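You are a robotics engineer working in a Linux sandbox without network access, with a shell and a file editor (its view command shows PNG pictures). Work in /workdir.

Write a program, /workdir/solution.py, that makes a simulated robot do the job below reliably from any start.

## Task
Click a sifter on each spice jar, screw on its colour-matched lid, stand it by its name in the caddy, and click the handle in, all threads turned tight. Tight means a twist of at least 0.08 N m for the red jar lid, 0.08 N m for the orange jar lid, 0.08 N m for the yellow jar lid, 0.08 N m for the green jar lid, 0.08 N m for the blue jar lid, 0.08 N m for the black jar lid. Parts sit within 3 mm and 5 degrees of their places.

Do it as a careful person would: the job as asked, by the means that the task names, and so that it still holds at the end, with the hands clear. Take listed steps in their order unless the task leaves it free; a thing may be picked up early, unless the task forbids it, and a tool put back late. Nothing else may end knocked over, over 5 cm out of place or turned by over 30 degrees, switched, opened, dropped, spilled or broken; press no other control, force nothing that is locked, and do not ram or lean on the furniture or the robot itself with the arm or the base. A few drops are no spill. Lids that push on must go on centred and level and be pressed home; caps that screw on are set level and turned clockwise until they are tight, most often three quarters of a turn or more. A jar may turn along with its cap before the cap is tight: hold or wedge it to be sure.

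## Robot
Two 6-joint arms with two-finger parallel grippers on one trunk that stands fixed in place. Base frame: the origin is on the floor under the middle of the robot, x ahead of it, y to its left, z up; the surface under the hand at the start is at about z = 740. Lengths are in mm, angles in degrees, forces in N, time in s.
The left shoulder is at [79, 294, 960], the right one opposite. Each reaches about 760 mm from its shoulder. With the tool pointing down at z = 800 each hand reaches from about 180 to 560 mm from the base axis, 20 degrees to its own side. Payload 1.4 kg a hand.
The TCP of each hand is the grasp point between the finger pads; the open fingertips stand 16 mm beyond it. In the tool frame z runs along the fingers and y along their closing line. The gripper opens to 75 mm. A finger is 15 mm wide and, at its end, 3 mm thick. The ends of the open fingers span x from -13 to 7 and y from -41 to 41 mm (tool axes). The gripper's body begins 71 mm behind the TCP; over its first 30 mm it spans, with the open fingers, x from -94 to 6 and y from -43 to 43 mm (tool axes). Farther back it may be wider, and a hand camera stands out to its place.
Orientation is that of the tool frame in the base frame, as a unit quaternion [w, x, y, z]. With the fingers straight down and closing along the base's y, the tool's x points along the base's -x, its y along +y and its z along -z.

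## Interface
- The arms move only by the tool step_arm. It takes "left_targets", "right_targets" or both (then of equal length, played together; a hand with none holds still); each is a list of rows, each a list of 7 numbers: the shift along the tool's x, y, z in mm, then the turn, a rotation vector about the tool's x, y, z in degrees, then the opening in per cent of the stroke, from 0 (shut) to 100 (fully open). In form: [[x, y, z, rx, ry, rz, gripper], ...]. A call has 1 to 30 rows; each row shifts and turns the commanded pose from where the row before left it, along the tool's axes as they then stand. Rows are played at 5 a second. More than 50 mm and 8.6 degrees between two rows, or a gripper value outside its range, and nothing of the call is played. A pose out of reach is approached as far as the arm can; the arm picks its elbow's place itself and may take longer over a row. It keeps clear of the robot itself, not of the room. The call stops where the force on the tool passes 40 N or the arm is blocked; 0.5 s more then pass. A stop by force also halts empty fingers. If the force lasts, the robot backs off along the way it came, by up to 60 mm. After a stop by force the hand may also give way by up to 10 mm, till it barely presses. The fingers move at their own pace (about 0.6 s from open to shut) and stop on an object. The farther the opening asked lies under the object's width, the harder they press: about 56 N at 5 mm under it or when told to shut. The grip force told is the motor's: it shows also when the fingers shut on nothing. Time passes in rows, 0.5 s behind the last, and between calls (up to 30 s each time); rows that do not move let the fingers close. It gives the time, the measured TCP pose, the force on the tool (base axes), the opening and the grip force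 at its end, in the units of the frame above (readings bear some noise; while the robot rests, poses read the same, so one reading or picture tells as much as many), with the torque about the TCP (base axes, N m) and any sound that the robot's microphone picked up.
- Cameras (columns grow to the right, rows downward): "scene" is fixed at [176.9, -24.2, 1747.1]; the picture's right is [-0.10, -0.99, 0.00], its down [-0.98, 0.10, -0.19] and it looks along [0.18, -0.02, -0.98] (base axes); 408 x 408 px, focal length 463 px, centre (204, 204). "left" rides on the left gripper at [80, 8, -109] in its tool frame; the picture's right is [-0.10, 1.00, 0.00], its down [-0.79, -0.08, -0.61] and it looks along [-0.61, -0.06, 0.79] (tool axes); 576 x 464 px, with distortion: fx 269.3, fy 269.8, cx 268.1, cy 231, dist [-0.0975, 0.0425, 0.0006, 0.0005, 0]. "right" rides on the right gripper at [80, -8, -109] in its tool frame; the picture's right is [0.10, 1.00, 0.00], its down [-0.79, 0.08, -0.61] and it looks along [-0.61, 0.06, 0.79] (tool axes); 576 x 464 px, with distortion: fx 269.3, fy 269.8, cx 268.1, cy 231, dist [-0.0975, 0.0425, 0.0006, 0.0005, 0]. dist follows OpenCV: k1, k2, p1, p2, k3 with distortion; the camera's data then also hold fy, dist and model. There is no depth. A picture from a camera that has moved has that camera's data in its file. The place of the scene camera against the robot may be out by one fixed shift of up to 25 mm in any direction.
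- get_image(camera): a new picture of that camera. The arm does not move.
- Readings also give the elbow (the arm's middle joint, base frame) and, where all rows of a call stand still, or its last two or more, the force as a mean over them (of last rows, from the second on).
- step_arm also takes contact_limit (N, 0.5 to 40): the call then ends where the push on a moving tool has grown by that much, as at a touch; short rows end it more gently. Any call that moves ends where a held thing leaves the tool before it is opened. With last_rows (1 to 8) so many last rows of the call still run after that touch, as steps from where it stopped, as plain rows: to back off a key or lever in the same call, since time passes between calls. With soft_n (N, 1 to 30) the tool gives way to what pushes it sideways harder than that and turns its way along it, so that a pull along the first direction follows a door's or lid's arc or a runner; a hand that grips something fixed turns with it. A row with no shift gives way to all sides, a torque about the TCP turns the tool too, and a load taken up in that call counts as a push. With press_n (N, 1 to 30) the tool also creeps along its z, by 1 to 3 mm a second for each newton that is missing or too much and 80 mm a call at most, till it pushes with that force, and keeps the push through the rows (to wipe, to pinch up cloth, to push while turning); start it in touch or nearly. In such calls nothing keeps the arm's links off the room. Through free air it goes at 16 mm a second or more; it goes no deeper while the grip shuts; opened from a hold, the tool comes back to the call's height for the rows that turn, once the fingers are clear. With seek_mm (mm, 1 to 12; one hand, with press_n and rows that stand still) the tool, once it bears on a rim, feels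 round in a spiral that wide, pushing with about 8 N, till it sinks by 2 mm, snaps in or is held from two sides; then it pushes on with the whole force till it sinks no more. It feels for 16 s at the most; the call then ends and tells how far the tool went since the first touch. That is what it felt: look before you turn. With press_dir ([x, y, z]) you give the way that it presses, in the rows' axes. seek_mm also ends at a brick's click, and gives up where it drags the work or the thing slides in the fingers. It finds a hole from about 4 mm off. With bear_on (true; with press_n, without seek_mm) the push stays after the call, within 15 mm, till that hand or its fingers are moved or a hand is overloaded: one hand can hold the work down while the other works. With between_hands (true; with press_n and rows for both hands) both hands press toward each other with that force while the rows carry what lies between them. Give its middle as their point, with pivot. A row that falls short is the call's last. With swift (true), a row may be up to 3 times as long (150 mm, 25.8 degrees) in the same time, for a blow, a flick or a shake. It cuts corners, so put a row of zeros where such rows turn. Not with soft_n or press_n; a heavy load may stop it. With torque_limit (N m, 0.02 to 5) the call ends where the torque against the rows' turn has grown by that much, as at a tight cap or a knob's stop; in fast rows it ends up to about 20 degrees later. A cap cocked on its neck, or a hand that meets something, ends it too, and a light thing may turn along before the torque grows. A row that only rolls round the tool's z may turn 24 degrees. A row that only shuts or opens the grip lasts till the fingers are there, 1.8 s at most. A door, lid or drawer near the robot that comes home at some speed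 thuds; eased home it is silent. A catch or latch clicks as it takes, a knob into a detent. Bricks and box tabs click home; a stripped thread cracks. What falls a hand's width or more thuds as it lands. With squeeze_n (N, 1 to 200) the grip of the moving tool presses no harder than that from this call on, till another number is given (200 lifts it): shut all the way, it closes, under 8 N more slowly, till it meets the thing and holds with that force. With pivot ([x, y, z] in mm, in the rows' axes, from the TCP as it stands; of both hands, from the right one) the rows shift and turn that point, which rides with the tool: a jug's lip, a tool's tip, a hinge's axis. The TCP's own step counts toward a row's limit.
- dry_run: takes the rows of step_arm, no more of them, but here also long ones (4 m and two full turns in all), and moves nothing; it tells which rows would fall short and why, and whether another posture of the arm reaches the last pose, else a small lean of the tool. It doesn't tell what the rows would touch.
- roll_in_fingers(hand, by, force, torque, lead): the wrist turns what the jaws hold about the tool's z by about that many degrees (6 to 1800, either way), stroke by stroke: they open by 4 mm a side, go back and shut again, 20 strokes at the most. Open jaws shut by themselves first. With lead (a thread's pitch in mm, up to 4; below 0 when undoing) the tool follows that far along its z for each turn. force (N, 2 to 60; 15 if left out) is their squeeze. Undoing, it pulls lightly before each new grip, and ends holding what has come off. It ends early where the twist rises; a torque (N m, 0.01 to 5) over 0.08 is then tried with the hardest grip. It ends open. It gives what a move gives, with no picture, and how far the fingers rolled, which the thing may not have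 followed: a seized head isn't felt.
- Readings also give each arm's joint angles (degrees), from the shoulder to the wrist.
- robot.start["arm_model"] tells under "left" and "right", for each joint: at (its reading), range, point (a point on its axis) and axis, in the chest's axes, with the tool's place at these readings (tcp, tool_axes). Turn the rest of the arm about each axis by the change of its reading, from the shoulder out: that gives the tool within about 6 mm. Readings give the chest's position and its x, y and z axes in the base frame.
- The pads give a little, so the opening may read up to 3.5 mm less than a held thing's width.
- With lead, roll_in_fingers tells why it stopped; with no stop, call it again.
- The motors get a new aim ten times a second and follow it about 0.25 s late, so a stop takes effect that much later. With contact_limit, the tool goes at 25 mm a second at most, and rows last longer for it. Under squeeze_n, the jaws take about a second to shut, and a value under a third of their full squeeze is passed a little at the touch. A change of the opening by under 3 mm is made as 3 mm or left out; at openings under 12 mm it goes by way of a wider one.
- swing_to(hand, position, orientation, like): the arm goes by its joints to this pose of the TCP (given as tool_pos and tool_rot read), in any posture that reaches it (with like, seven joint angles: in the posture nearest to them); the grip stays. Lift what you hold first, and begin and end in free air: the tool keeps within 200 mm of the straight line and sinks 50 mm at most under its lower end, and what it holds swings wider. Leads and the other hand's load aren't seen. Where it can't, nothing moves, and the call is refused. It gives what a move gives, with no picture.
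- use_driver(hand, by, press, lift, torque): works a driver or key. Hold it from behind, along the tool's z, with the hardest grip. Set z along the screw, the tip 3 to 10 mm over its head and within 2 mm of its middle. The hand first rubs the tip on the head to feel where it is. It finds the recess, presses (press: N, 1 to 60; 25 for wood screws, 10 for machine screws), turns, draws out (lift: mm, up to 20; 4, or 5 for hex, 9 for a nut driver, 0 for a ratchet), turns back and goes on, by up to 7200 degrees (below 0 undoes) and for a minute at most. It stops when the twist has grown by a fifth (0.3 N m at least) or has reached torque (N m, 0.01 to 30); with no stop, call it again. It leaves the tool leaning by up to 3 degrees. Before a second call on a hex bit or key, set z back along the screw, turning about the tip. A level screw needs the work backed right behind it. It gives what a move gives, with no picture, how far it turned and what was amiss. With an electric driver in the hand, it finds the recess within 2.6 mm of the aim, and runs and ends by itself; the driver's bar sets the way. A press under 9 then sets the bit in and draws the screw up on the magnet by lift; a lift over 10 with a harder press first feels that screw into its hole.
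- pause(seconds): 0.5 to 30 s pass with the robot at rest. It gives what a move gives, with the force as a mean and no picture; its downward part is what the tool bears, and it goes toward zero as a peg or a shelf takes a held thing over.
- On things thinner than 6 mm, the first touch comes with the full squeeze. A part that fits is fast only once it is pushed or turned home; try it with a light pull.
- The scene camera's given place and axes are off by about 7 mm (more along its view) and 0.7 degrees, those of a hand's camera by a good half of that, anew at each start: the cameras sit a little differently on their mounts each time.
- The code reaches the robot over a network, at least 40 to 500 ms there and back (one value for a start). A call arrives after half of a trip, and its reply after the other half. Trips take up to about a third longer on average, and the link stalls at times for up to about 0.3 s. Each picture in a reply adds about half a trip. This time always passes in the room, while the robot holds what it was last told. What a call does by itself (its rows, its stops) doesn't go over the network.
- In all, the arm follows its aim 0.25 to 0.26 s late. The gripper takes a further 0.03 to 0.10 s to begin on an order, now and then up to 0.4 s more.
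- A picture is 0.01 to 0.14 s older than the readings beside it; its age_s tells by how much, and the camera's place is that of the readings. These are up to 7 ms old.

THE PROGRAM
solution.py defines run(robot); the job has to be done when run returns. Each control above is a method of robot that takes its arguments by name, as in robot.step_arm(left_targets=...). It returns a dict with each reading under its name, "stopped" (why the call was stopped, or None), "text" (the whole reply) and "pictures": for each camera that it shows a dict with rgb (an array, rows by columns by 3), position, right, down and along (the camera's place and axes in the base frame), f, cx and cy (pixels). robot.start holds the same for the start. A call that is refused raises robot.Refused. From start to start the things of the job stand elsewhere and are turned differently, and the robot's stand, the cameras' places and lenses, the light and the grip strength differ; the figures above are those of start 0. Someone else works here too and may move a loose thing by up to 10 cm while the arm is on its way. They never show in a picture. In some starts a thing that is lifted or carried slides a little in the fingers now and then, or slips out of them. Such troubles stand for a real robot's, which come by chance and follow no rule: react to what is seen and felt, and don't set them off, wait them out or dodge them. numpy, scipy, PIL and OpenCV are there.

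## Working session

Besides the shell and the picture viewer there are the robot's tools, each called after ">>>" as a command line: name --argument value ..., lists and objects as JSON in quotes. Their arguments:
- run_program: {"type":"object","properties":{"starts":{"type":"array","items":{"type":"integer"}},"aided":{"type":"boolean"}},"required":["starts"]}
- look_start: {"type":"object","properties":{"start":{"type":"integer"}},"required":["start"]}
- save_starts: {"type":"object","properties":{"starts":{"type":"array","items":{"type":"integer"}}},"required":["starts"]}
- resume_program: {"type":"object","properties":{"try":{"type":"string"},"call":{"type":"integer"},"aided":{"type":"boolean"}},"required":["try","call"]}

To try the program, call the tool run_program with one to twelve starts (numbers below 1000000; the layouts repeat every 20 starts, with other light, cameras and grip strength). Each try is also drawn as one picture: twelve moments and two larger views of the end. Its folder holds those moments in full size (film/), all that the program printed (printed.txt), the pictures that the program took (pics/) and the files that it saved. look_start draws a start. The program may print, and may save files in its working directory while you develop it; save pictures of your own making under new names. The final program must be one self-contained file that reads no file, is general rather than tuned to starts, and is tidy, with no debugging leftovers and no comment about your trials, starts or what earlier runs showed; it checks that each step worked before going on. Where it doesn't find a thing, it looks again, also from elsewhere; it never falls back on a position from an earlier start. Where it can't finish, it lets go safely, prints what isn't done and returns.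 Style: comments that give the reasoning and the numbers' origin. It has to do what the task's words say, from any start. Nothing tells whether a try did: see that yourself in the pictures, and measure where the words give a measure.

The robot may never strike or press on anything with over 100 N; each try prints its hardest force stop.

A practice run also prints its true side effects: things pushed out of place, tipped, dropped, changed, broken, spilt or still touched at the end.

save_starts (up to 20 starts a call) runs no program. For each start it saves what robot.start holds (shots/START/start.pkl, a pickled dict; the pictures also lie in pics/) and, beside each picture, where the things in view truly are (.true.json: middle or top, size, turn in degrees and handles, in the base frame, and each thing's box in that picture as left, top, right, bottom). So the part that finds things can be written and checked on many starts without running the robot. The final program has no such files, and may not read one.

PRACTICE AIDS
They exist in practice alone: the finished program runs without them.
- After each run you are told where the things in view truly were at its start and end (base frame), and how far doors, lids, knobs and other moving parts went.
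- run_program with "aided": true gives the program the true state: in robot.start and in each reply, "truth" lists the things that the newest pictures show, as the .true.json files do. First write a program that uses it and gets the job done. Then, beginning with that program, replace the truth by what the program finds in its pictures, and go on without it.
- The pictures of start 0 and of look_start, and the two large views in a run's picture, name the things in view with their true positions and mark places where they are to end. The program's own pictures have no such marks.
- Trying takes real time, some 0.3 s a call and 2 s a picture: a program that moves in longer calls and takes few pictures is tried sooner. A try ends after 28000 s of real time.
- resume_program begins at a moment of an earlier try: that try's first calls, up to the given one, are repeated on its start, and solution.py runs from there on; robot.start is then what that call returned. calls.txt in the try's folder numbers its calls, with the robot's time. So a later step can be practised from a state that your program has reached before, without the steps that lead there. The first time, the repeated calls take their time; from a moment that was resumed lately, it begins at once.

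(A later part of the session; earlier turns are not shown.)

```bash
cd /workdir && ls && wc -l src/*.py
```

```text
__pycache__
aim.py
an1.py
an10.py
an11.py
an12.py
an2.py
an3.py
an4.py
an5.py
an6.py
an7.py
an8.py
an9.py
cl.py
col.py
dev.py
devlib.py
e1.py
e2.py
e3.py
e4.py
e5.py
e6.py
e7.py
e_fin.py
ed.py
exp.py
fd.py
fh.py
fh2.py
fh3.py
fing.pkl
fing.py
fing2.py
ins.py
jl.py
kin0.py
lay.py
layouts.pkl
layouts0.pkl
lg.sh
lidcol.pkl
oor.py
p1.py
p2.py
p3.py
parts.py
pics
pl.py
raw.py
res.py
res2.py
res3.py
rm.py
rp.py
runs
rv.py
sb.sh
sh.py
shots
sim.py
simall.sh
simr.py
simr2.py
solution.py
solution_028.py
src
src_bak_027
src_bak_028
src_bak_0600
src_bak_0820
src_bak_1100
src_bak_1140
src_bak_1500
src_bak_1605
start0
stuck.py
t1.py
t10.py
t11.py
t12.py
t13.py
t14.py
t15.py
t16.py
t17.py
t18.py
t19.py
t2.py
t20.py
t21.py
t22.py
t23.py
t24.py
t25.py
t26.py
t27.py
t28.py
t29.py
t3.py
t30.py
t31.py
t32.py
t33.py
t34.py
t35.py
t36.py
t37.py
t38.py
t39.py
t4.py
t40.py
t41.py
t42.py
t5.py
t50.py
t51.py
t52.py
t53.py
t54.py
t55.py
t56.py
t57.py
t58.py
t59.py
t6.py
t60.py
t61.py
t62.py
t7.py
t8.py
t9.py
tab.py
tl.py
tri.py
trial.py
v
vis0.py
wrapper_solution.py
x1.py
x2.py
   220 src/a_geom.py
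   176 src/b_belief.py
   301 src/c_arm.py
   388 src/d_measure.py
   145 src/e_find.py
   346 src/f_room.py
   311 src/g_plan.py
   611 src/h_job.py
  2498 total
```

```bash
cd /workdir && cat src/a_geom.py src/b_belief.py
```

```text
"""Fill a spice caddy: a sifter and the matching lid on each jar, each jar by its name, the handle clicked in.

The arms are soft and read their pose some millimetres and degrees wrong, while the parts fit to about a
millimetre. So nothing is done blind. The things are found by their colours, their outlines are fitted to every
picture, and one Kalman filter estimates their places together with the errors of both arms and all cameras.

The work is a loop: pick the next step that the present state allows, do it, and check it by sight, by the
fingers' width, by how deep a part sank, by its click or by its twist. A step that fails raises Setback; the
hands are then freed, what has moved or fallen is looked for, and the loop plans anew.

Lengths are in mm, angles in degrees, forces in N and torques in N m, in the base frame unless said otherwise.
"""
import collections
import contextlib
import itertools

import cv2
import numpy as np
from scipy import ndimage

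SIDE = {"left": 1, "right": -1}
TABLE = 740.0
PLATE_EDGE, PLATE_TOP = 164.0, 860.0    # the robot's own base plate
UP = np.array([0.0, 0.0, 1.0])
DOWN = np.diag([-1.0, 1.0, -1.0])       # the tool's axes with the fingers straight down


# --------------------------------------------------------------------------
# Poses: 4 x 4 matrices, mm and degrees
# --------------------------------------------------------------------------

def rot(vector):
    return cv2.Rodrigues(np.radians(np.asarray(vector, float)))[0]


def rotvec(matrix):
    """Rotation vector of a matrix, exact for tiny turns too."""
    skew = np.array([matrix[2, 1] - matrix[1, 2], matrix[0, 2] - matrix[2, 0],
                     matrix[1, 0] - matrix[0, 1]]) / 2
    sine, cosine = np.linalg.norm(skew), (np.trace(matrix) - 1) / 2
    if cosine < -0.9:
        return np.degrees(cv2.Rodrigues(np.ascontiguousarray(matrix))[0].ravel())
    return np.degrees(skew * (np.arctan2(sine, cosine) / sine if sine > 1e-12 else 1))


def frame(position=(0, 0, 0), turn=(0, 0, 0)):
    pose = np.eye(4)
    pose[:3, :3] = turn if np.ndim(turn) == 2 else rot(turn)
    pose[:3, 3] = position
    return pose


def inverse(pose):
    return frame(-pose[:3, :3].T @ pose[:3, 3], pose[:3, :3].T)


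def carry(pose, points):
    return np.asarray(points, float) @ pose[:3, :3].T + pose[:3, 3]


def shifted(pose, shift):
    return frame(shift) @ pose


def raised(pose, height):
    return shifted(pose, UP * height)


def twist(start, end):
    """Shift and turn from one pose to another, in base axes."""
    return np.r_[end[:3, 3] - start[:3, 3], rotvec(end[:3, :3] @ start[:3, :3].T)]


def nudged(pose, step):
    return frame(pose[:3, 3] + step[:3], rot(step[3:]) @ pose[:3, :3])


def line(start, end, mm=25.0, degrees=7.0):
    """Evenly spaced poses after start, up to and including end."""
    step = twist(start, end)
    count = int(max(1, np.ceil(np.linalg.norm(step[:3]) / mm),
                    np.ceil(np.linalg.norm(step[3:]) / degrees)))
    return [nudged(start, step * (i + 1) / count) for i in range(count)]


def pointing(position, heading=0.0, pitch=0.0, lean=0.0):
    """Tool pose: fingers down, leaned to the left, pitched forward, turned to heading."""
    return frame(position, rot([0, 0, heading]) @ rot([0, -pitch, 0]) @ rot([lean, 0, 0]) @ DOWN)


def attitude(pose):
    """Heading, pitch and lean of a tool pose."""
    turn = pose[:3, :3] @ DOWN
    return np.degrees([np.arctan2(turn[1, 0], turn[0, 0]), np.arcsin(np.clip(turn[2, 0], -1, 1)),
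                       np.arctan2(turn[2, 1], turn[2, 2])])


def level(heading, length=1.0):
    return length * np.array([np.cos(np.radians(heading)), np.sin(np.radians(heading)), 0])


def bearing(vector):
    return np.degrees(np.arctan2(vector[1], vector[0]))


def wrapped(angle, period=360.0):
    return (angle + period / 2) % period - period / 2


def lean_of(pose):
    return np.degrees(np.arccos(np.clip(pose[2, 2], -1, 1)))


def apart(a, b):
    """Distance in the table's plane between two poses or points."""
    a, b = (np.asarray(v)[:2, 3] if np.ndim(v) == 2 else np.asarray(v)[:2] for v in (a, b))
    return float(np.linalg.norm(a - b))


def distances(places, point):
    return np.linalg.norm(places[..., :2] - point[:2], axis=-1)


# --------------------------------------------------------------------------
# The arm's nominal geometry: robot.start["arm_model"] turned to zero angles
# --------------------------------------------------------------------------

JOINT_RANGE = np.array([[-148, 173], [-88, 118], [2, 175], [-88, 88], [2, 178], [-118, 118]], float)
UPPER_ARM, FOREARM, WRIST = 264.0, np.hypot(60, 245), 74.0
ELBOW_BEND = np.arctan2(60, 245)            # the forearm is cranked by 60 mm
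TCP_FROM_WRIST = np.array([44.0, 0.0, 166.3])
# Link, centre of mass (x, inward, z at zero angles) and kg: rough figures, which only
# shape how the sag varies with posture; its size is estimated from the pictures.
MASSES = ((1, (80, 0, 1092), 1.47), (2, (40, 0, 1370), 0.98), (3, (20, 0, 1520), 0.47),
          (4, (20, 0, 1543), 0.4), (5, (20, 70, 1543), 0.7))


class Chain:
    def __init__(self, hand):
        side = self.side = SIDE[hand]
        self.foot = np.array([60.0, 300.0 * side, 960.0])
        self.points = np.array([[x, 300 * side, z] for x, z in (
            (60, 919), (80, 960), (80, 1224), (20, 1469), (20, 1543), (20, 1543))], float)
        self.axes = np.array([[0, 0, -side], [0, 1, 0], [0, 1, 0], [0, 1, 0],
                              [-side, 0, 0], [0, 1, 0]], float)
        self.home = frame([64, 133.7 * side, 1543],
                          np.array([[1, 0, 0], [0, 0, -side], [0, side, 0]], float))

    def links(self, q):
        pose, poses = np.eye(4), []
        for point, axis, angle in zip(self.points, self.axes, q):
            turn = rot(axis * angle)
            pose = pose @ frame(point - turn @ point, turn)
            poses.append(pose)
        return poses

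    def tool(self, q):
        return self.links(q)[-1] @ self.home

    def joint_lines(self, q):
        """A point on each joint's axis and its direction, and the links' poses."""
        links = self.links(q)
        points = np.array([carry(pose, p) for pose, p in zip(links, self.points)])
        axes = np.array([pose[:3, :3] @ a for pose, a in zip(links, self.axes)])
        return points, axes, links

    def torques(self, q, force, point):
        """Joint torques (N m) that a force at a point gives."""
        points, axes, _ = self.joint_lines(q)
        return (axes * np.cross((point - points) / 1000, force)).sum(1)

    def gravity(self, q):
        points, axes, links = self.joint_lines(q)
        total = np.zeros(6)
        for link, (x, inward, z), mass in MASSES:
            arm = (carry(links[link], [x, (300 - inward) * self.side, z]) - points) / 1000
            total[:link + 1] += (9.81 * mass * (axes[:, 1] * arm[:, 0] - axes[:, 0] * arm[:, 1]))[:link + 1]
        return total

    def polar(self, pose):
        """Distance and bearing from the arm's foot, height, heading against that bearing, pitch
        and lean. Blending these moves the hand as the arm likes it and keeps a load upright."""
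        swing = bearing(pose[:3, 3] - self.foot)
        heading, pitch, lean = attitude(pose)
        return np.array([apart(pose, self.foot), swing, pose[2, 3], wrapped(heading - swing), pitch, lean])

    def unpolar(self, values):
        out, swing, height, heading, pitch, lean = values
        return pointing([*(self.foot + level(swing, out))[:2], height], swing + heading, pitch, lean)

    def solve(self, pose):
        """Joint angles (elbow up) for a tool pose, or None where it is too far."""
        turn = pose[:3, :3]
        wrist = pose[:3, 3] - turn @ TCP_FROM_WRIST - self.foot
        swing = np.arctan2(wrist[1], wrist[0])
        ahead = np.array([np.cos(swing), np.sin(swing), 0])
        aside = np.array([-ahead[1], ahead[0], 0])
        fingers = turn[:, 2]
        pitch = np.arctan2(fingers @ ahead, fingers[2]) % (2 * np.pi)
        out = wrist @ ahead - 20 - WRIST * np.sin(pitch)
        high = wrist[2] - WRIST * np.cos(pitch)
        cosine = (out ** 2 + high ** 2 - UPPER_ARM ** 2 - FOREARM ** 2) / (2 * UPPER_ARM * FOREARM)
        if abs(cosine) > 1:
            return None
        bend = np.arccos(cosine)
        shoulder = np.arctan2(out, high) - np.arctan2(FOREARM * np.sin(bend), UPPER_ARM + FOREARM * cosine)
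        elbow = bend + ELBOW_BEND
        pitch_axis = np.cos(pitch) * ahead - np.sin(pitch) * UP
        roll = np.arctan2(pitch_axis @ turn[:, 1], pitch_axis @ turn[:, 0])
        return np.degrees([-self.side * swing, shoulder, elbow, pitch - shoulder - elbow,
                           np.pi / 2 + self.side * np.arcsin(np.clip(fingers @ aside, -1, 1)),
                           self.side * roll])


def slack(q, limits):
    """Degrees to the nearest joint limit. An elbow 13 degrees from straight counts as one, at half
    weight: straighter, it gains under 4 mm of reach, and the controller's force reckoning runs wild."""
    if q is None:
        return -90.0
    return min((q - limits[:, 0]).min(), (limits[:, 1] - q).min(), (q[2] - np.degrees(ELBOW_BEND) - 13) / 2)


# --------------------------------------------------------------------------
# Belief: one Kalman filter over the arms' errors, the cameras' and all places
# --------------------------------------------------------------------------

class Belief:
    def __init__(self):
        self.mean = np.zeros(0)
        self.cov = np.zeros((0, 0))

    def add(self, spread, mean=0.0):
        spread = np.asarray(spread, float)
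        index = np.arange(len(self.mean), len(self.mean) + len(spread))
        self.mean = np.r_[self.mean, np.zeros(len(spread))]
        self.cov = np.pad(self.cov, (0, len(spread)))
        self.reset(index, spread, mean)
        return index

    def reset(self, index, spread, mean=0.0):
        self.mean[index] = mean
        self.cov[index] = 0
        self.cov[:, index] = 0
        self.cov[index, index] = np.square(spread)

    def tie(self, index, slopes):
        """Let freshly reset values also share the errors of those that they were derived from."""
        shared = slopes @ self.cov
        self.cov[index] += shared
        self.cov[:, index] += shared.T
        self.cov[np.ix_(index, index)] += shared @ slopes.T

    def loosen(self, index, spread):
        """spread: a deviation for each value, or rows of changes that they may make together."""
        ways = np.diag(spread) if np.ndim(spread) == 1 else spread
        self.cov[np.ix_(index, index)] += ways.T @ ways

    def fade(self, index, keep, spread):
        """Let values that wander about zero lose all but the share keep of what was known."""
        self.mean[index] *= keep
        self.cov[index] *= keep[:, None]
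        self.cov[:, index] *= keep
        self.loosen(index, np.sqrt(1 - keep ** 2) * spread)

    def slopes(self, pose_of, index):
        """How a pose (a function of the values) shifts and turns with each value."""
        pose, result = pose_of(self.mean), np.zeros((6, len(self.mean)))
        for i in index:
            values = self.mean.copy()
            values[i] += 1e-3
            result[:, i] = twist(pose, pose_of(values)) / 1e-3
        return result


class Thing:
    """A rigid thing: a rough pose, in the base frame or in its holder's, and a correction to it.
    Its origin is the middle of its underside."""

    ON_TABLE = np.array([1, 1, 0.01, 0.01, 0.01, 1])

    def __init__(self, belief, kind, colour=None):
        self.belief, self.kind, self.colour = belief, kind, colour
        self.index = belief.add(np.zeros(6))
        self.rough = None       # None while its place is unknown
        self.holder = None      # an arm, or the thing that it sits in
        self.fallen = False     # a jar that lies on its side
        self.bite = 0.0         # of a fallen jar: how far from its foot it is taken to be laid anew
        self.top = None         # of a jar: None, "sifter" or "lid"
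        self.turned = 0.0       # of a jar: how many degrees its lid has been turned
        self.fast = False       # a jar's lid is tight, the handle has clicked in
        self.votes = collections.Counter()      # the colours that close pictures have shown it to have

    def __str__(self):
        return " ".join(filter(None, (self.colour, self.kind)))

    def stand(self, x, y, yaw=0.0, spread=2.0):
        self.put(frame([x, y, TABLE], [0, 0, yaw]), self.ON_TABLE * spread)

    def put(self, pose, spread, holder=None, fallen=False):
        self.rough, self.holder, self.fallen = pose, holder, fallen
        self.belief.reset(self.index, spread)

    def local(self, values=None):
        values = self.belief.mean if values is None else values
        return nudged(self.rough, values[self.index])

    def pose(self, values=None):
        local = self.local(values)
        return local if self.holder is None else self.holder.pose(values) @ local

    def may_turn(self, axis, pivot, degrees):
        """Allow for a turn about an axis through pivot, both in the holder's frame."""
        turn = degrees * np.asarray(axis)
        self.belief.loosen(self.index, np.r_[np.cross(np.radians(turn), self.local()[:3, 3] - pivot), turn][None])

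    @property
    def at(self):
        return self.pose()[:3, 3]

    @property
    def depends_on(self):
        return self.index if self.holder is None else np.r_[self.index, self.holder.index]


# --------------------------------------------------------------------------
# Cameras
# --------------------------------------------------------------------------

def given_pose(picture):
    u, _, v = np.linalg.svd(np.array([picture["right"], picture["down"], picture["along"]], float).T)
    return frame(picture["position"], u @ v)


def behind_plate(eye, points):
    """Which points the plate hides from a camera over it; the robot may stand 10 mm further out."""
    ahead = PLATE_EDGE + 10 - eye[0]
    share = ahead / np.maximum(points[..., 0] - eye[0], 1e-6)
    return (ahead > 0) & (eye[2] + share * (points[..., 2] - eye[2]) < PLATE_TOP)


class View:
    """A picture with its lens and the best known pose of its camera."""

    def __init__(self, picture, pose):
        self.smooth = cv2.GaussianBlur(np.ascontiguousarray(picture["rgb"], np.float32), (0, 0), 0.6)
        self.focal = np.array([picture["f"], picture.get("fy", picture["f"])], float)
        self.centre = np.array([picture["cx"], picture["cy"]], float)
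        self.dist = np.array(picture.get("dist", np.zeros(5)), float)
        self.pose = pose
        self.hidden = np.zeros(self.smooth.shape[:2], np.uint8)

    @property
    def eye(self):
        return self.pose[:3, 3]

    def project(self, points):
        local = (np.asarray(points, float) - self.eye) @ self.pose[:3, :3]
        depth = np.maximum(local[..., 2], 1.0)
        x, y = np.clip(local[..., 0] / depth, -3, 3), np.clip(local[..., 1] / depth, -3, 3)
        k1, k2, p1, p2, k3 = self.dist
        r = x * x + y * y
        gain = 1 + r * (k1 + r * (k2 + r * k3))
        return np.stack([x * gain + 2 * p1 * x * y + p2 * (r + 2 * x * x),
                         y * gain + p1 * (r + 2 * y * y) + 2 * p2 * x * y], -1) * self.focal + self.centre

    def sample(self, pixels, image=None):
        image = self.smooth if image is None else image
        pixels = np.asarray(pixels, np.float32)
        grid = pixels.reshape(-1, pixels.shape[-2], 2)
        values = cv2.remap(image, grid[..., 0], grid[..., 1], cv2.INTER_LINEAR,
                           borderMode=cv2.BORDER_REPLICATE)
        return values.reshape(pixels.shape[:-1] + image.shape[2:])

    def shows(self, pixels, border=3):
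        height, width = self.hidden.shape
        inside = ((pixels > border) & (pixels < [width - 1 - border, height - 1 - border])).all(-1)
        return inside & (self.sample(pixels, self.hidden) == 0)

    def faces(self, points):
        return ((points - self.eye) @ self.pose[:3, 2] > 35) & ~behind_plate(self.eye, points)

    def hide(self, corners, grow):
        """Mask the convex body with these corners."""
        mix = np.linspace(0, 1, 5)[:, None, None, None]
        points = (mix * corners[:, None] + (1 - mix) * corners[None]).reshape(-1, 3)
        points = points[(points - self.eye) @ self.pose[:3, 2] > 10]
        if len(points):
            hull = cv2.convexHull(np.clip(self.project(points), -3000, 3000).astype(np.int32))
            cv2.fillConvexPoly(self.hidden, hull, 255)
            cv2.polylines(self.hidden, [hull], True, 255, 2 * grow + 1)

    def patch(self, other):
        """Fill in what is masked here from another picture of the same fixed camera, at the same exposure."""
        fill, both = self.hidden > other.hidden, (self.hidden | other.hidden) == 0
        gain = np.median((self.smooth[both] + 1) / (other.smooth[both] + 1), 0)
        self.smooth[fill], self.hidden[fill] = gain * other.smooth[fill], 0
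```

```bash
cd /workdir && cat src/c_arm.py
```

```text
# --------------------------------------------------------------------------
# An arm: where its hand truly is, and how to get it somewhere
# --------------------------------------------------------------------------

class Setback(Exception):
    """A step did not work; the caller looks again and tries anew."""


STROKE = 75.0
BITE = np.array([-1.0, 0.0, 8.0])       # the point of the pads that a thing's axis runs through
PLAY = np.array([0.07, 0.04, 0.04, 0.06, 0.08, 0.08])       # degrees left unexplained, per joint
# The joints give like springs (degrees per N m): 80 N m/rad in the arm, 10 in the wrist.
GIVE = np.degrees(1 / np.array([80.0, 80.0, 80.0, 10.0, 10.0, 10.0]))
FRICTION = np.array([0.27, 0.22, 0.18, 0.35, 0.37, 0.40])   # degrees a joint rests short of its aim,
LOAD_FRICTION = np.array([0, 0.06, 0.06, 0, 0, 0])          # and more for each N m of weight on it,
STICKING = np.array([0.08, 0.1, 0.08, 0.12, 0.2, 0.2])      # and how much that scatters
DROOP = np.array([0, -0.1, -0.08, 0, 0, 0])                 # degrees to aim high, whichever way it goes


def eased(rows):
    """Shares of a way for each row, slow at both ends."""
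    count = int(np.ceil(1.3 * rows)) + 1
    return (1 - np.cos(np.pi * np.arange(1, count + 1) / count)) / 2


class Arm:
    """The readings come from the motors. The true pose follows from them through a shifted,
    tilted foot, a zero error in each joint, sag under gravity and the gears' backlash."""

    def __init__(self, robot, hand, belief):
        self.robot, self.hand, self.belief = robot, hand, belief
        self.chain = Chain(hand)
        self.foot = belief.add([8, 6, 4, 0.6, 0.8, 0.01], [0, 0, 0, 0, -0.8, 0])
        self.zero = belief.add([0.5, 0.5, 0.5, 2.2, 2.2, 2.2])
        self.sag = belief.add([0, 0.02, 0.02, 0.08, 0.15, 0.15], [0, 0.04, 0.025, 0.26, 0.2, 0.2])
        self.backlash = belief.add([0.06] * 6, 0.13)
        self.play = belief.add(PLAY)
        self.index = np.r_[self.foot, self.zero, self.sag, self.backlash, self.play]
        self.mount = belief.add([3.5] * 3 + [0.25] * 3)
        side = SIDE[hand]
        right, along = np.array([-0.0975 * side, 0.9952, 0]), np.array([-0.609, -0.0597 * side, 0.7909])
        self.camera_mount = given_pose({"position": [80, 8 * side, -109.4], "right": right,
                                        "down": np.cross(along, right), "along": along})
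        self.reading_bias = np.zeros(3)
        self.lift = 0.0                 # N upward, on a load; below zero while it presses down
        self.lift_point = np.zeros(3)   # where, in the tool frame
        self.trailing = np.zeros(6)     # -1 to 1: where each link lies in its backlash
        self.q = self.chain.solve(self.read_pose(robot.start))
        self.note(robot.start)
        self.note_picture(robot.start["pictures"][hand])
        self.aim, self.aim_is_sure = self.chain.tool(self.q), True
        self.friction, self.droop, self.limits = FRICTION, DROOP, JOINT_RANGE.copy()
        self.opening = 100.0
        self.held, self.held_width = None, 0.0
        self.fumbles = 0                # how often it has tried to get rid of its load after a setback
        self.parked = False
        self.other = None               # the other arm
        self.heard = ""
        self.fingers = Thing(belief, "fingers")
        self.fingers.put(np.eye(4), np.zeros(6), self)
        self.finger_sightings = 0

    # ---- where it is

    def read_pose(self, reply):
        w, x, y, z = reply[self.hand + "_tool_rot"]
        sine = np.linalg.norm([x, y, z])
        turn = np.degrees(2 * np.arctan2(sine, w)) * np.array([x, y, z]) / max(sine, 1e-9)
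        return frame(np.array(reply[self.hand + "_tool_pos"]) - self.reading_bias, turn)

    def set_angles(self, q):
        if q is not None:
            moved = np.abs(q - self.q)
            self.trailing = np.clip(self.trailing - (q - self.q) * (moved > 0.1) / 0.15, -1, 1)
            self.belief.fade(self.play, np.exp(-moved / 2 - moved.max() / 40), PLAY)
            self.q = q
        self.load = self.chain.gravity(self.q) - self.effort(self.q)

    def effort(self, q):
        """The joint torques that the lift takes."""
        if not self.lift:
            return np.zeros(6)
        return self.chain.torques(q, self.lift * UP, carry(self.chain.tool(q), self.lift_point))

    def note(self, reply):
        self.reply = reply
        self.width = reply[self.hand + "_grip_width"]
        self.force = np.array(reply.get(self.hand + "_mean force", reply[self.hand + "_ft_force"]))
        self.twist = reply[self.hand + "_torque"][2]
        self.set_angles(self.chain.solve(self.read_pose(reply)))

    def note_picture(self, picture):
        """A picture's camera data give the read pose with more digits than the readings do."""
        pose = given_pose(picture) @ inverse(self.camera_mount)
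        error = np.clip(self.read_pose(self.reply)[:3, 3] - pose[:3, 3], -1, 1)
        self.reading_bias = self.reading_bias + error * (0.3 if self.reading_bias.any() else 1)
        self.set_angles(self.chain.solve(pose))

    def joint_error(self, values, load, trailing):
        weighed = np.tanh(load / 0.1)       # 0.1 N m of weight takes up the backlash
        side = weighed + (1 - np.abs(weighed)) * trailing
        return values[self.zero] + values[self.sag] * load + values[self.backlash] * side + values[self.play]

    def footing(self, values):
        step = values[self.foot]
        return frame(self.chain.foot + step[:3], step[3:]) @ frame(-self.chain.foot)

    def pose(self, values=None):
        values = self.belief.mean if values is None else values
        q = self.q + self.joint_error(values, self.load, self.trailing)
        return self.footing(values) @ self.chain.tool(q)

    def camera_in_hand(self, values=None):
        values = self.belief.mean if values is None else values
        return nudged(self.camera_mount, values[self.mount])

    def camera(self, values=None):
        return self.pose(values) @ self.camera_in_hand(values)

    def angles_for(self, pose, trailing=0.0):
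        """The readings at which the hand truly has this pose, or None."""
        values = self.belief.mean
        q = self.chain.solve(inverse(self.footing(values)) @ pose)
        if q is None:
            return None
        return q - self.joint_error(values, self.chain.gravity(q) - self.effort(q), trailing)

    def slack_at(self, pose):
        values = self.belief.mean
        q = self.chain.solve(inverse(self.footing(values)) @ pose)
        return slack(None if q is None else q - values[self.zero], self.limits)

    def reachable(self, pose):
        """High up, the wrist can't point straight down far out: the pose tipped outward as needed."""
        across = level(bearing(pose[:3, 3] - self.chain.foot) - 90)
        for tip in np.arange(0, 25, 1.5):
            tipped = nudged(pose, np.r_[0, 0, 0, across * tip])
            if self.slack_at(tipped) >= 2.5:
                return tipped
        return None

    # ---- moving

    def send(self, aims, rest=0, **options):
        """Play aims (joint readings) as rows. Rows are steps, so the aim is kept track of here,
        rounded as the controller rounds them; else the two would drift apart by millimetres."""
        rows, pose = [], self.aim
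        for aim in aims:
            for point in line(pose, self.chain.tool(aim), 49, 8.5):
                step = inverse(pose) @ point
                shift, turn = step[:3, 3].round(1), rotvec(step[:3, :3]).round(2)
                rows.append([*shift.tolist(), *turn.tolist(), self.opening])
                pose = pose @ frame(shift, turn)
        rows += [[0.0] * 6 + [self.opening]] * rest
        for first in range(0, len(rows), 30):
            reply = self.robot.step_arm(**{self.hand + "_targets": rows[first:first + 30]}, **options)
            self.note(reply)
            self.heard += str(reply.get("heard", ""))
            self.aim_is_sure &= "out of reach" not in reply["text"]
            if reply["stopped"]:
                self.fix_aim()
                self.other.aim_is_sure = False      # a stop takes back the aims of both arms
                raise Setback(f"the {self.hand} arm {reply['stopped'].split(';')[0]}")
        self.aim = pose

    def fix_aim(self):
        """After a stop or a pose out of reach, the aim is known only roughly; a swing to where
        the hand is sets it anew."""
        position, orientation, like = (self.reply[self.hand + name] for name in
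                                       ("_tool_pos", "_tool_rot", "_joint angles"))
        self.aim, self.aim_is_sure = self.read_pose(self.reply), False
        with contextlib.suppress(self.robot.Refused):
            self.note(self.robot.swing_to(hand=self.hand, position=position, orientation=orientation, like=like))
            self.aim_is_sure = True

    def angles_along(self, poses):
        path, last, trailing = [], self.q, self.trailing
        for pose in poses:
            q = self.angles_for(pose, trailing)
            if slack(q, self.limits) < 0.5:
                raise Setback(f"out of the {self.hand} arm's reach")
            trailing = np.clip(trailing - (q - last) / 0.3, -1, 1)
            last = self.angles_for(pose, trailing)
            path.append(last)
        return path

    def aim_for(self, q, way):
        """Beyond the joint angles by what each joint gives under the lift, and ahead by its friction."""
        friction = self.friction + LOAD_FRICTION * np.abs(self.chain.gravity(q))
        return q + GIVE * self.effort(q) + self.droop + way * friction

    def follow(self, path, rest=0):
        """Run through joint angles; returns which way each joint went last, and how far it is past its goal."""
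        start, anchor, way, aims = self.q, self.q, np.zeros(6), []
        for q in path:
            moving = np.abs(q - anchor) > 0.08
            way = np.where(moving, np.sign(q - anchor), way)
            anchor = np.where(moving, q, anchor)
            aims.append(self.aim_for(anchor, way))
        self.send(aims, rest)
        return way * (np.abs(self.q - start) > 0.5), self.q - anchor

    def glide(self, poses, rest=0):
        """Follow poses in free air, and learn a little from where the joints come to rest."""
        if not self.aim_is_sure:
            self.fix_aim()
        way, past = self.follow(self.angles_along(poses), rest)
        if poses and np.linalg.norm(self.miss(poses[-1], np.zeros(3))) > 20:
            # A joint that stays degrees short near the end of its range has met a stop there.
            stopped = (past[:, None] * [1, -1] > 3) & (np.abs(self.limits - self.q[:, None]) < 18)
            self.limits = np.where(stopped, self.q[:, None] + [-2, 2], self.limits)
            raise Setback(f"the {self.hand} arm didn't get to where it was sent")
        past = np.clip(past, -0.5, 0.5) * (way != 0)
        self.friction = self.friction - 0.06 * way * past
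        self.droop = self.droop - 0.06 * past

    def slide(self, goal, mm=20.0):
        """A straight move that starts and ends gently, at about mm a row."""
        start = self.pose()
        step = twist(start, goal)
        rows = max(np.linalg.norm(step[:3]) / mm, np.linalg.norm(step[3:]) / 5)
        self.glide([nudged(start, step * share) for share in eased(rows)])

    def steer(self, goal, point, mm=2.0, rest=0):
        """A short, exact move of a point of the hand. A joint that moves at all sticks and slips
        by a tenth of a degree or two, so only those move that gain more than this puts at risk."""
        wanted = self.angles_along([goal])[0] - self.q
        points, axes, _ = self.chain.joint_lines(self.q)
        lever = np.radians(np.cross(axes, carry(self.chain.tool(self.q), point) - points))
        effect = np.hstack([lever * [1, 1, 0.5], axes * 0.7]).T     # a degree weighs 0.7 mm
        risk = (effect ** 2).sum(0) * STICKING ** 2
        options = []
        for moving in itertools.product((0, 1), repeat=6):
            step = np.linalg.lstsq(effect * moving, effect @ wanted, rcond=None)[0]
            options.append((np.sum((effect @ (wanted - step)) ** 2) + risk @ moving, step))
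        step = min(options, key=lambda option: option[0])[1]
        count = int(np.linalg.norm(step @ lever) / mm) + 2
        self.follow([self.q + step * (i + 1) / count for i in range(count)], rest)

    def miss(self, goal, point):
        return carry(self.pose(), point) - carry(goal, point)

    def settle(self, goal, point, within, tries):
        """Correct the hand until this point of it is sideways within so many mm of its goal;
        returns what is left."""
        for tried in itertools.count():
            miss = self.miss(goal, point)
            aside = np.hypot(*miss[:2])
            if tried == tries or aside < within and abs(miss[2]) < 2 * within:
                self.aim_is_sure &= aside < 3       # friction leaves about 1 mm; with more, the aim may be off
                return aside
            self.steer(goal, point, rest=1)

    def bear(self, poses, forces, point, rest=0):
        """Hold these poses while pushing down with these forces at a point of the hand."""
        aims, last, self.lift_point = [], self.q, point
        for pose, force in zip(poses, forces):
            self.lift = -force
            q = self.angles_for(pose)
            if slack(q, self.limits) < 0.5:
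                raise Setback(f"out of the {self.hand} arm's reach")
            aims.append(self.aim_for(q, np.clip((q - last) / 0.5, -1, 1)))
            last = q
        self.send(aims, rest)

    def ease_off(self, pose):
        """Take a push back; else the hand would dive when the fingers open."""
        if self.lift < 0:
            self.bear([pose] * 4, -self.lift * np.array([0.65, 0.35, 0.1, 0]), self.lift_point)

    def pushing_aim(self, pose, force):
        """Where the aim lies while the hand pushes down with this force."""
        q = self.chain.solve(pose)
        return self.chain.tool(q + GIVE * self.chain.torques(q, -force * UP, pose[:3, 3]))

    def has_clicked(self):
        return "snap" in self.heard or "click" in self.heard

    def take(self, thing, weight):
        self.held, self.held_width, self.lift = thing, self.width, weight
        self.lift_point = thing.local()[:3, 3] if thing else np.zeros(3)

    def still_holds(self):
        return self.width > self.held_width - 5

    def allow_slide(self, mm):
        """Between flat pads a load can slide and turn in their plane only; the handle's round bar can also roll."""
        held, is_handle = self.held, self.held.kind == "handle"
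        self.belief.loosen(held.index, mm * np.array([0.7, 0.05, 0.7, 0.05, 0.05, 0.05]))
        held.may_turn([0, 1, 0], BITE, mm * (0.3 if is_handle else 1.0))
        held.may_turn(held.local()[:3, 0], BITE, mm * is_handle)

    def open_to(self, width):
        """Takes effect with the next rows."""
        self.opening = float(np.clip(100 * width / STROKE, 0, 100))

    def grip(self, width, **options):
        self.open_to(width)
        self.send([], rest=1, **options)
```

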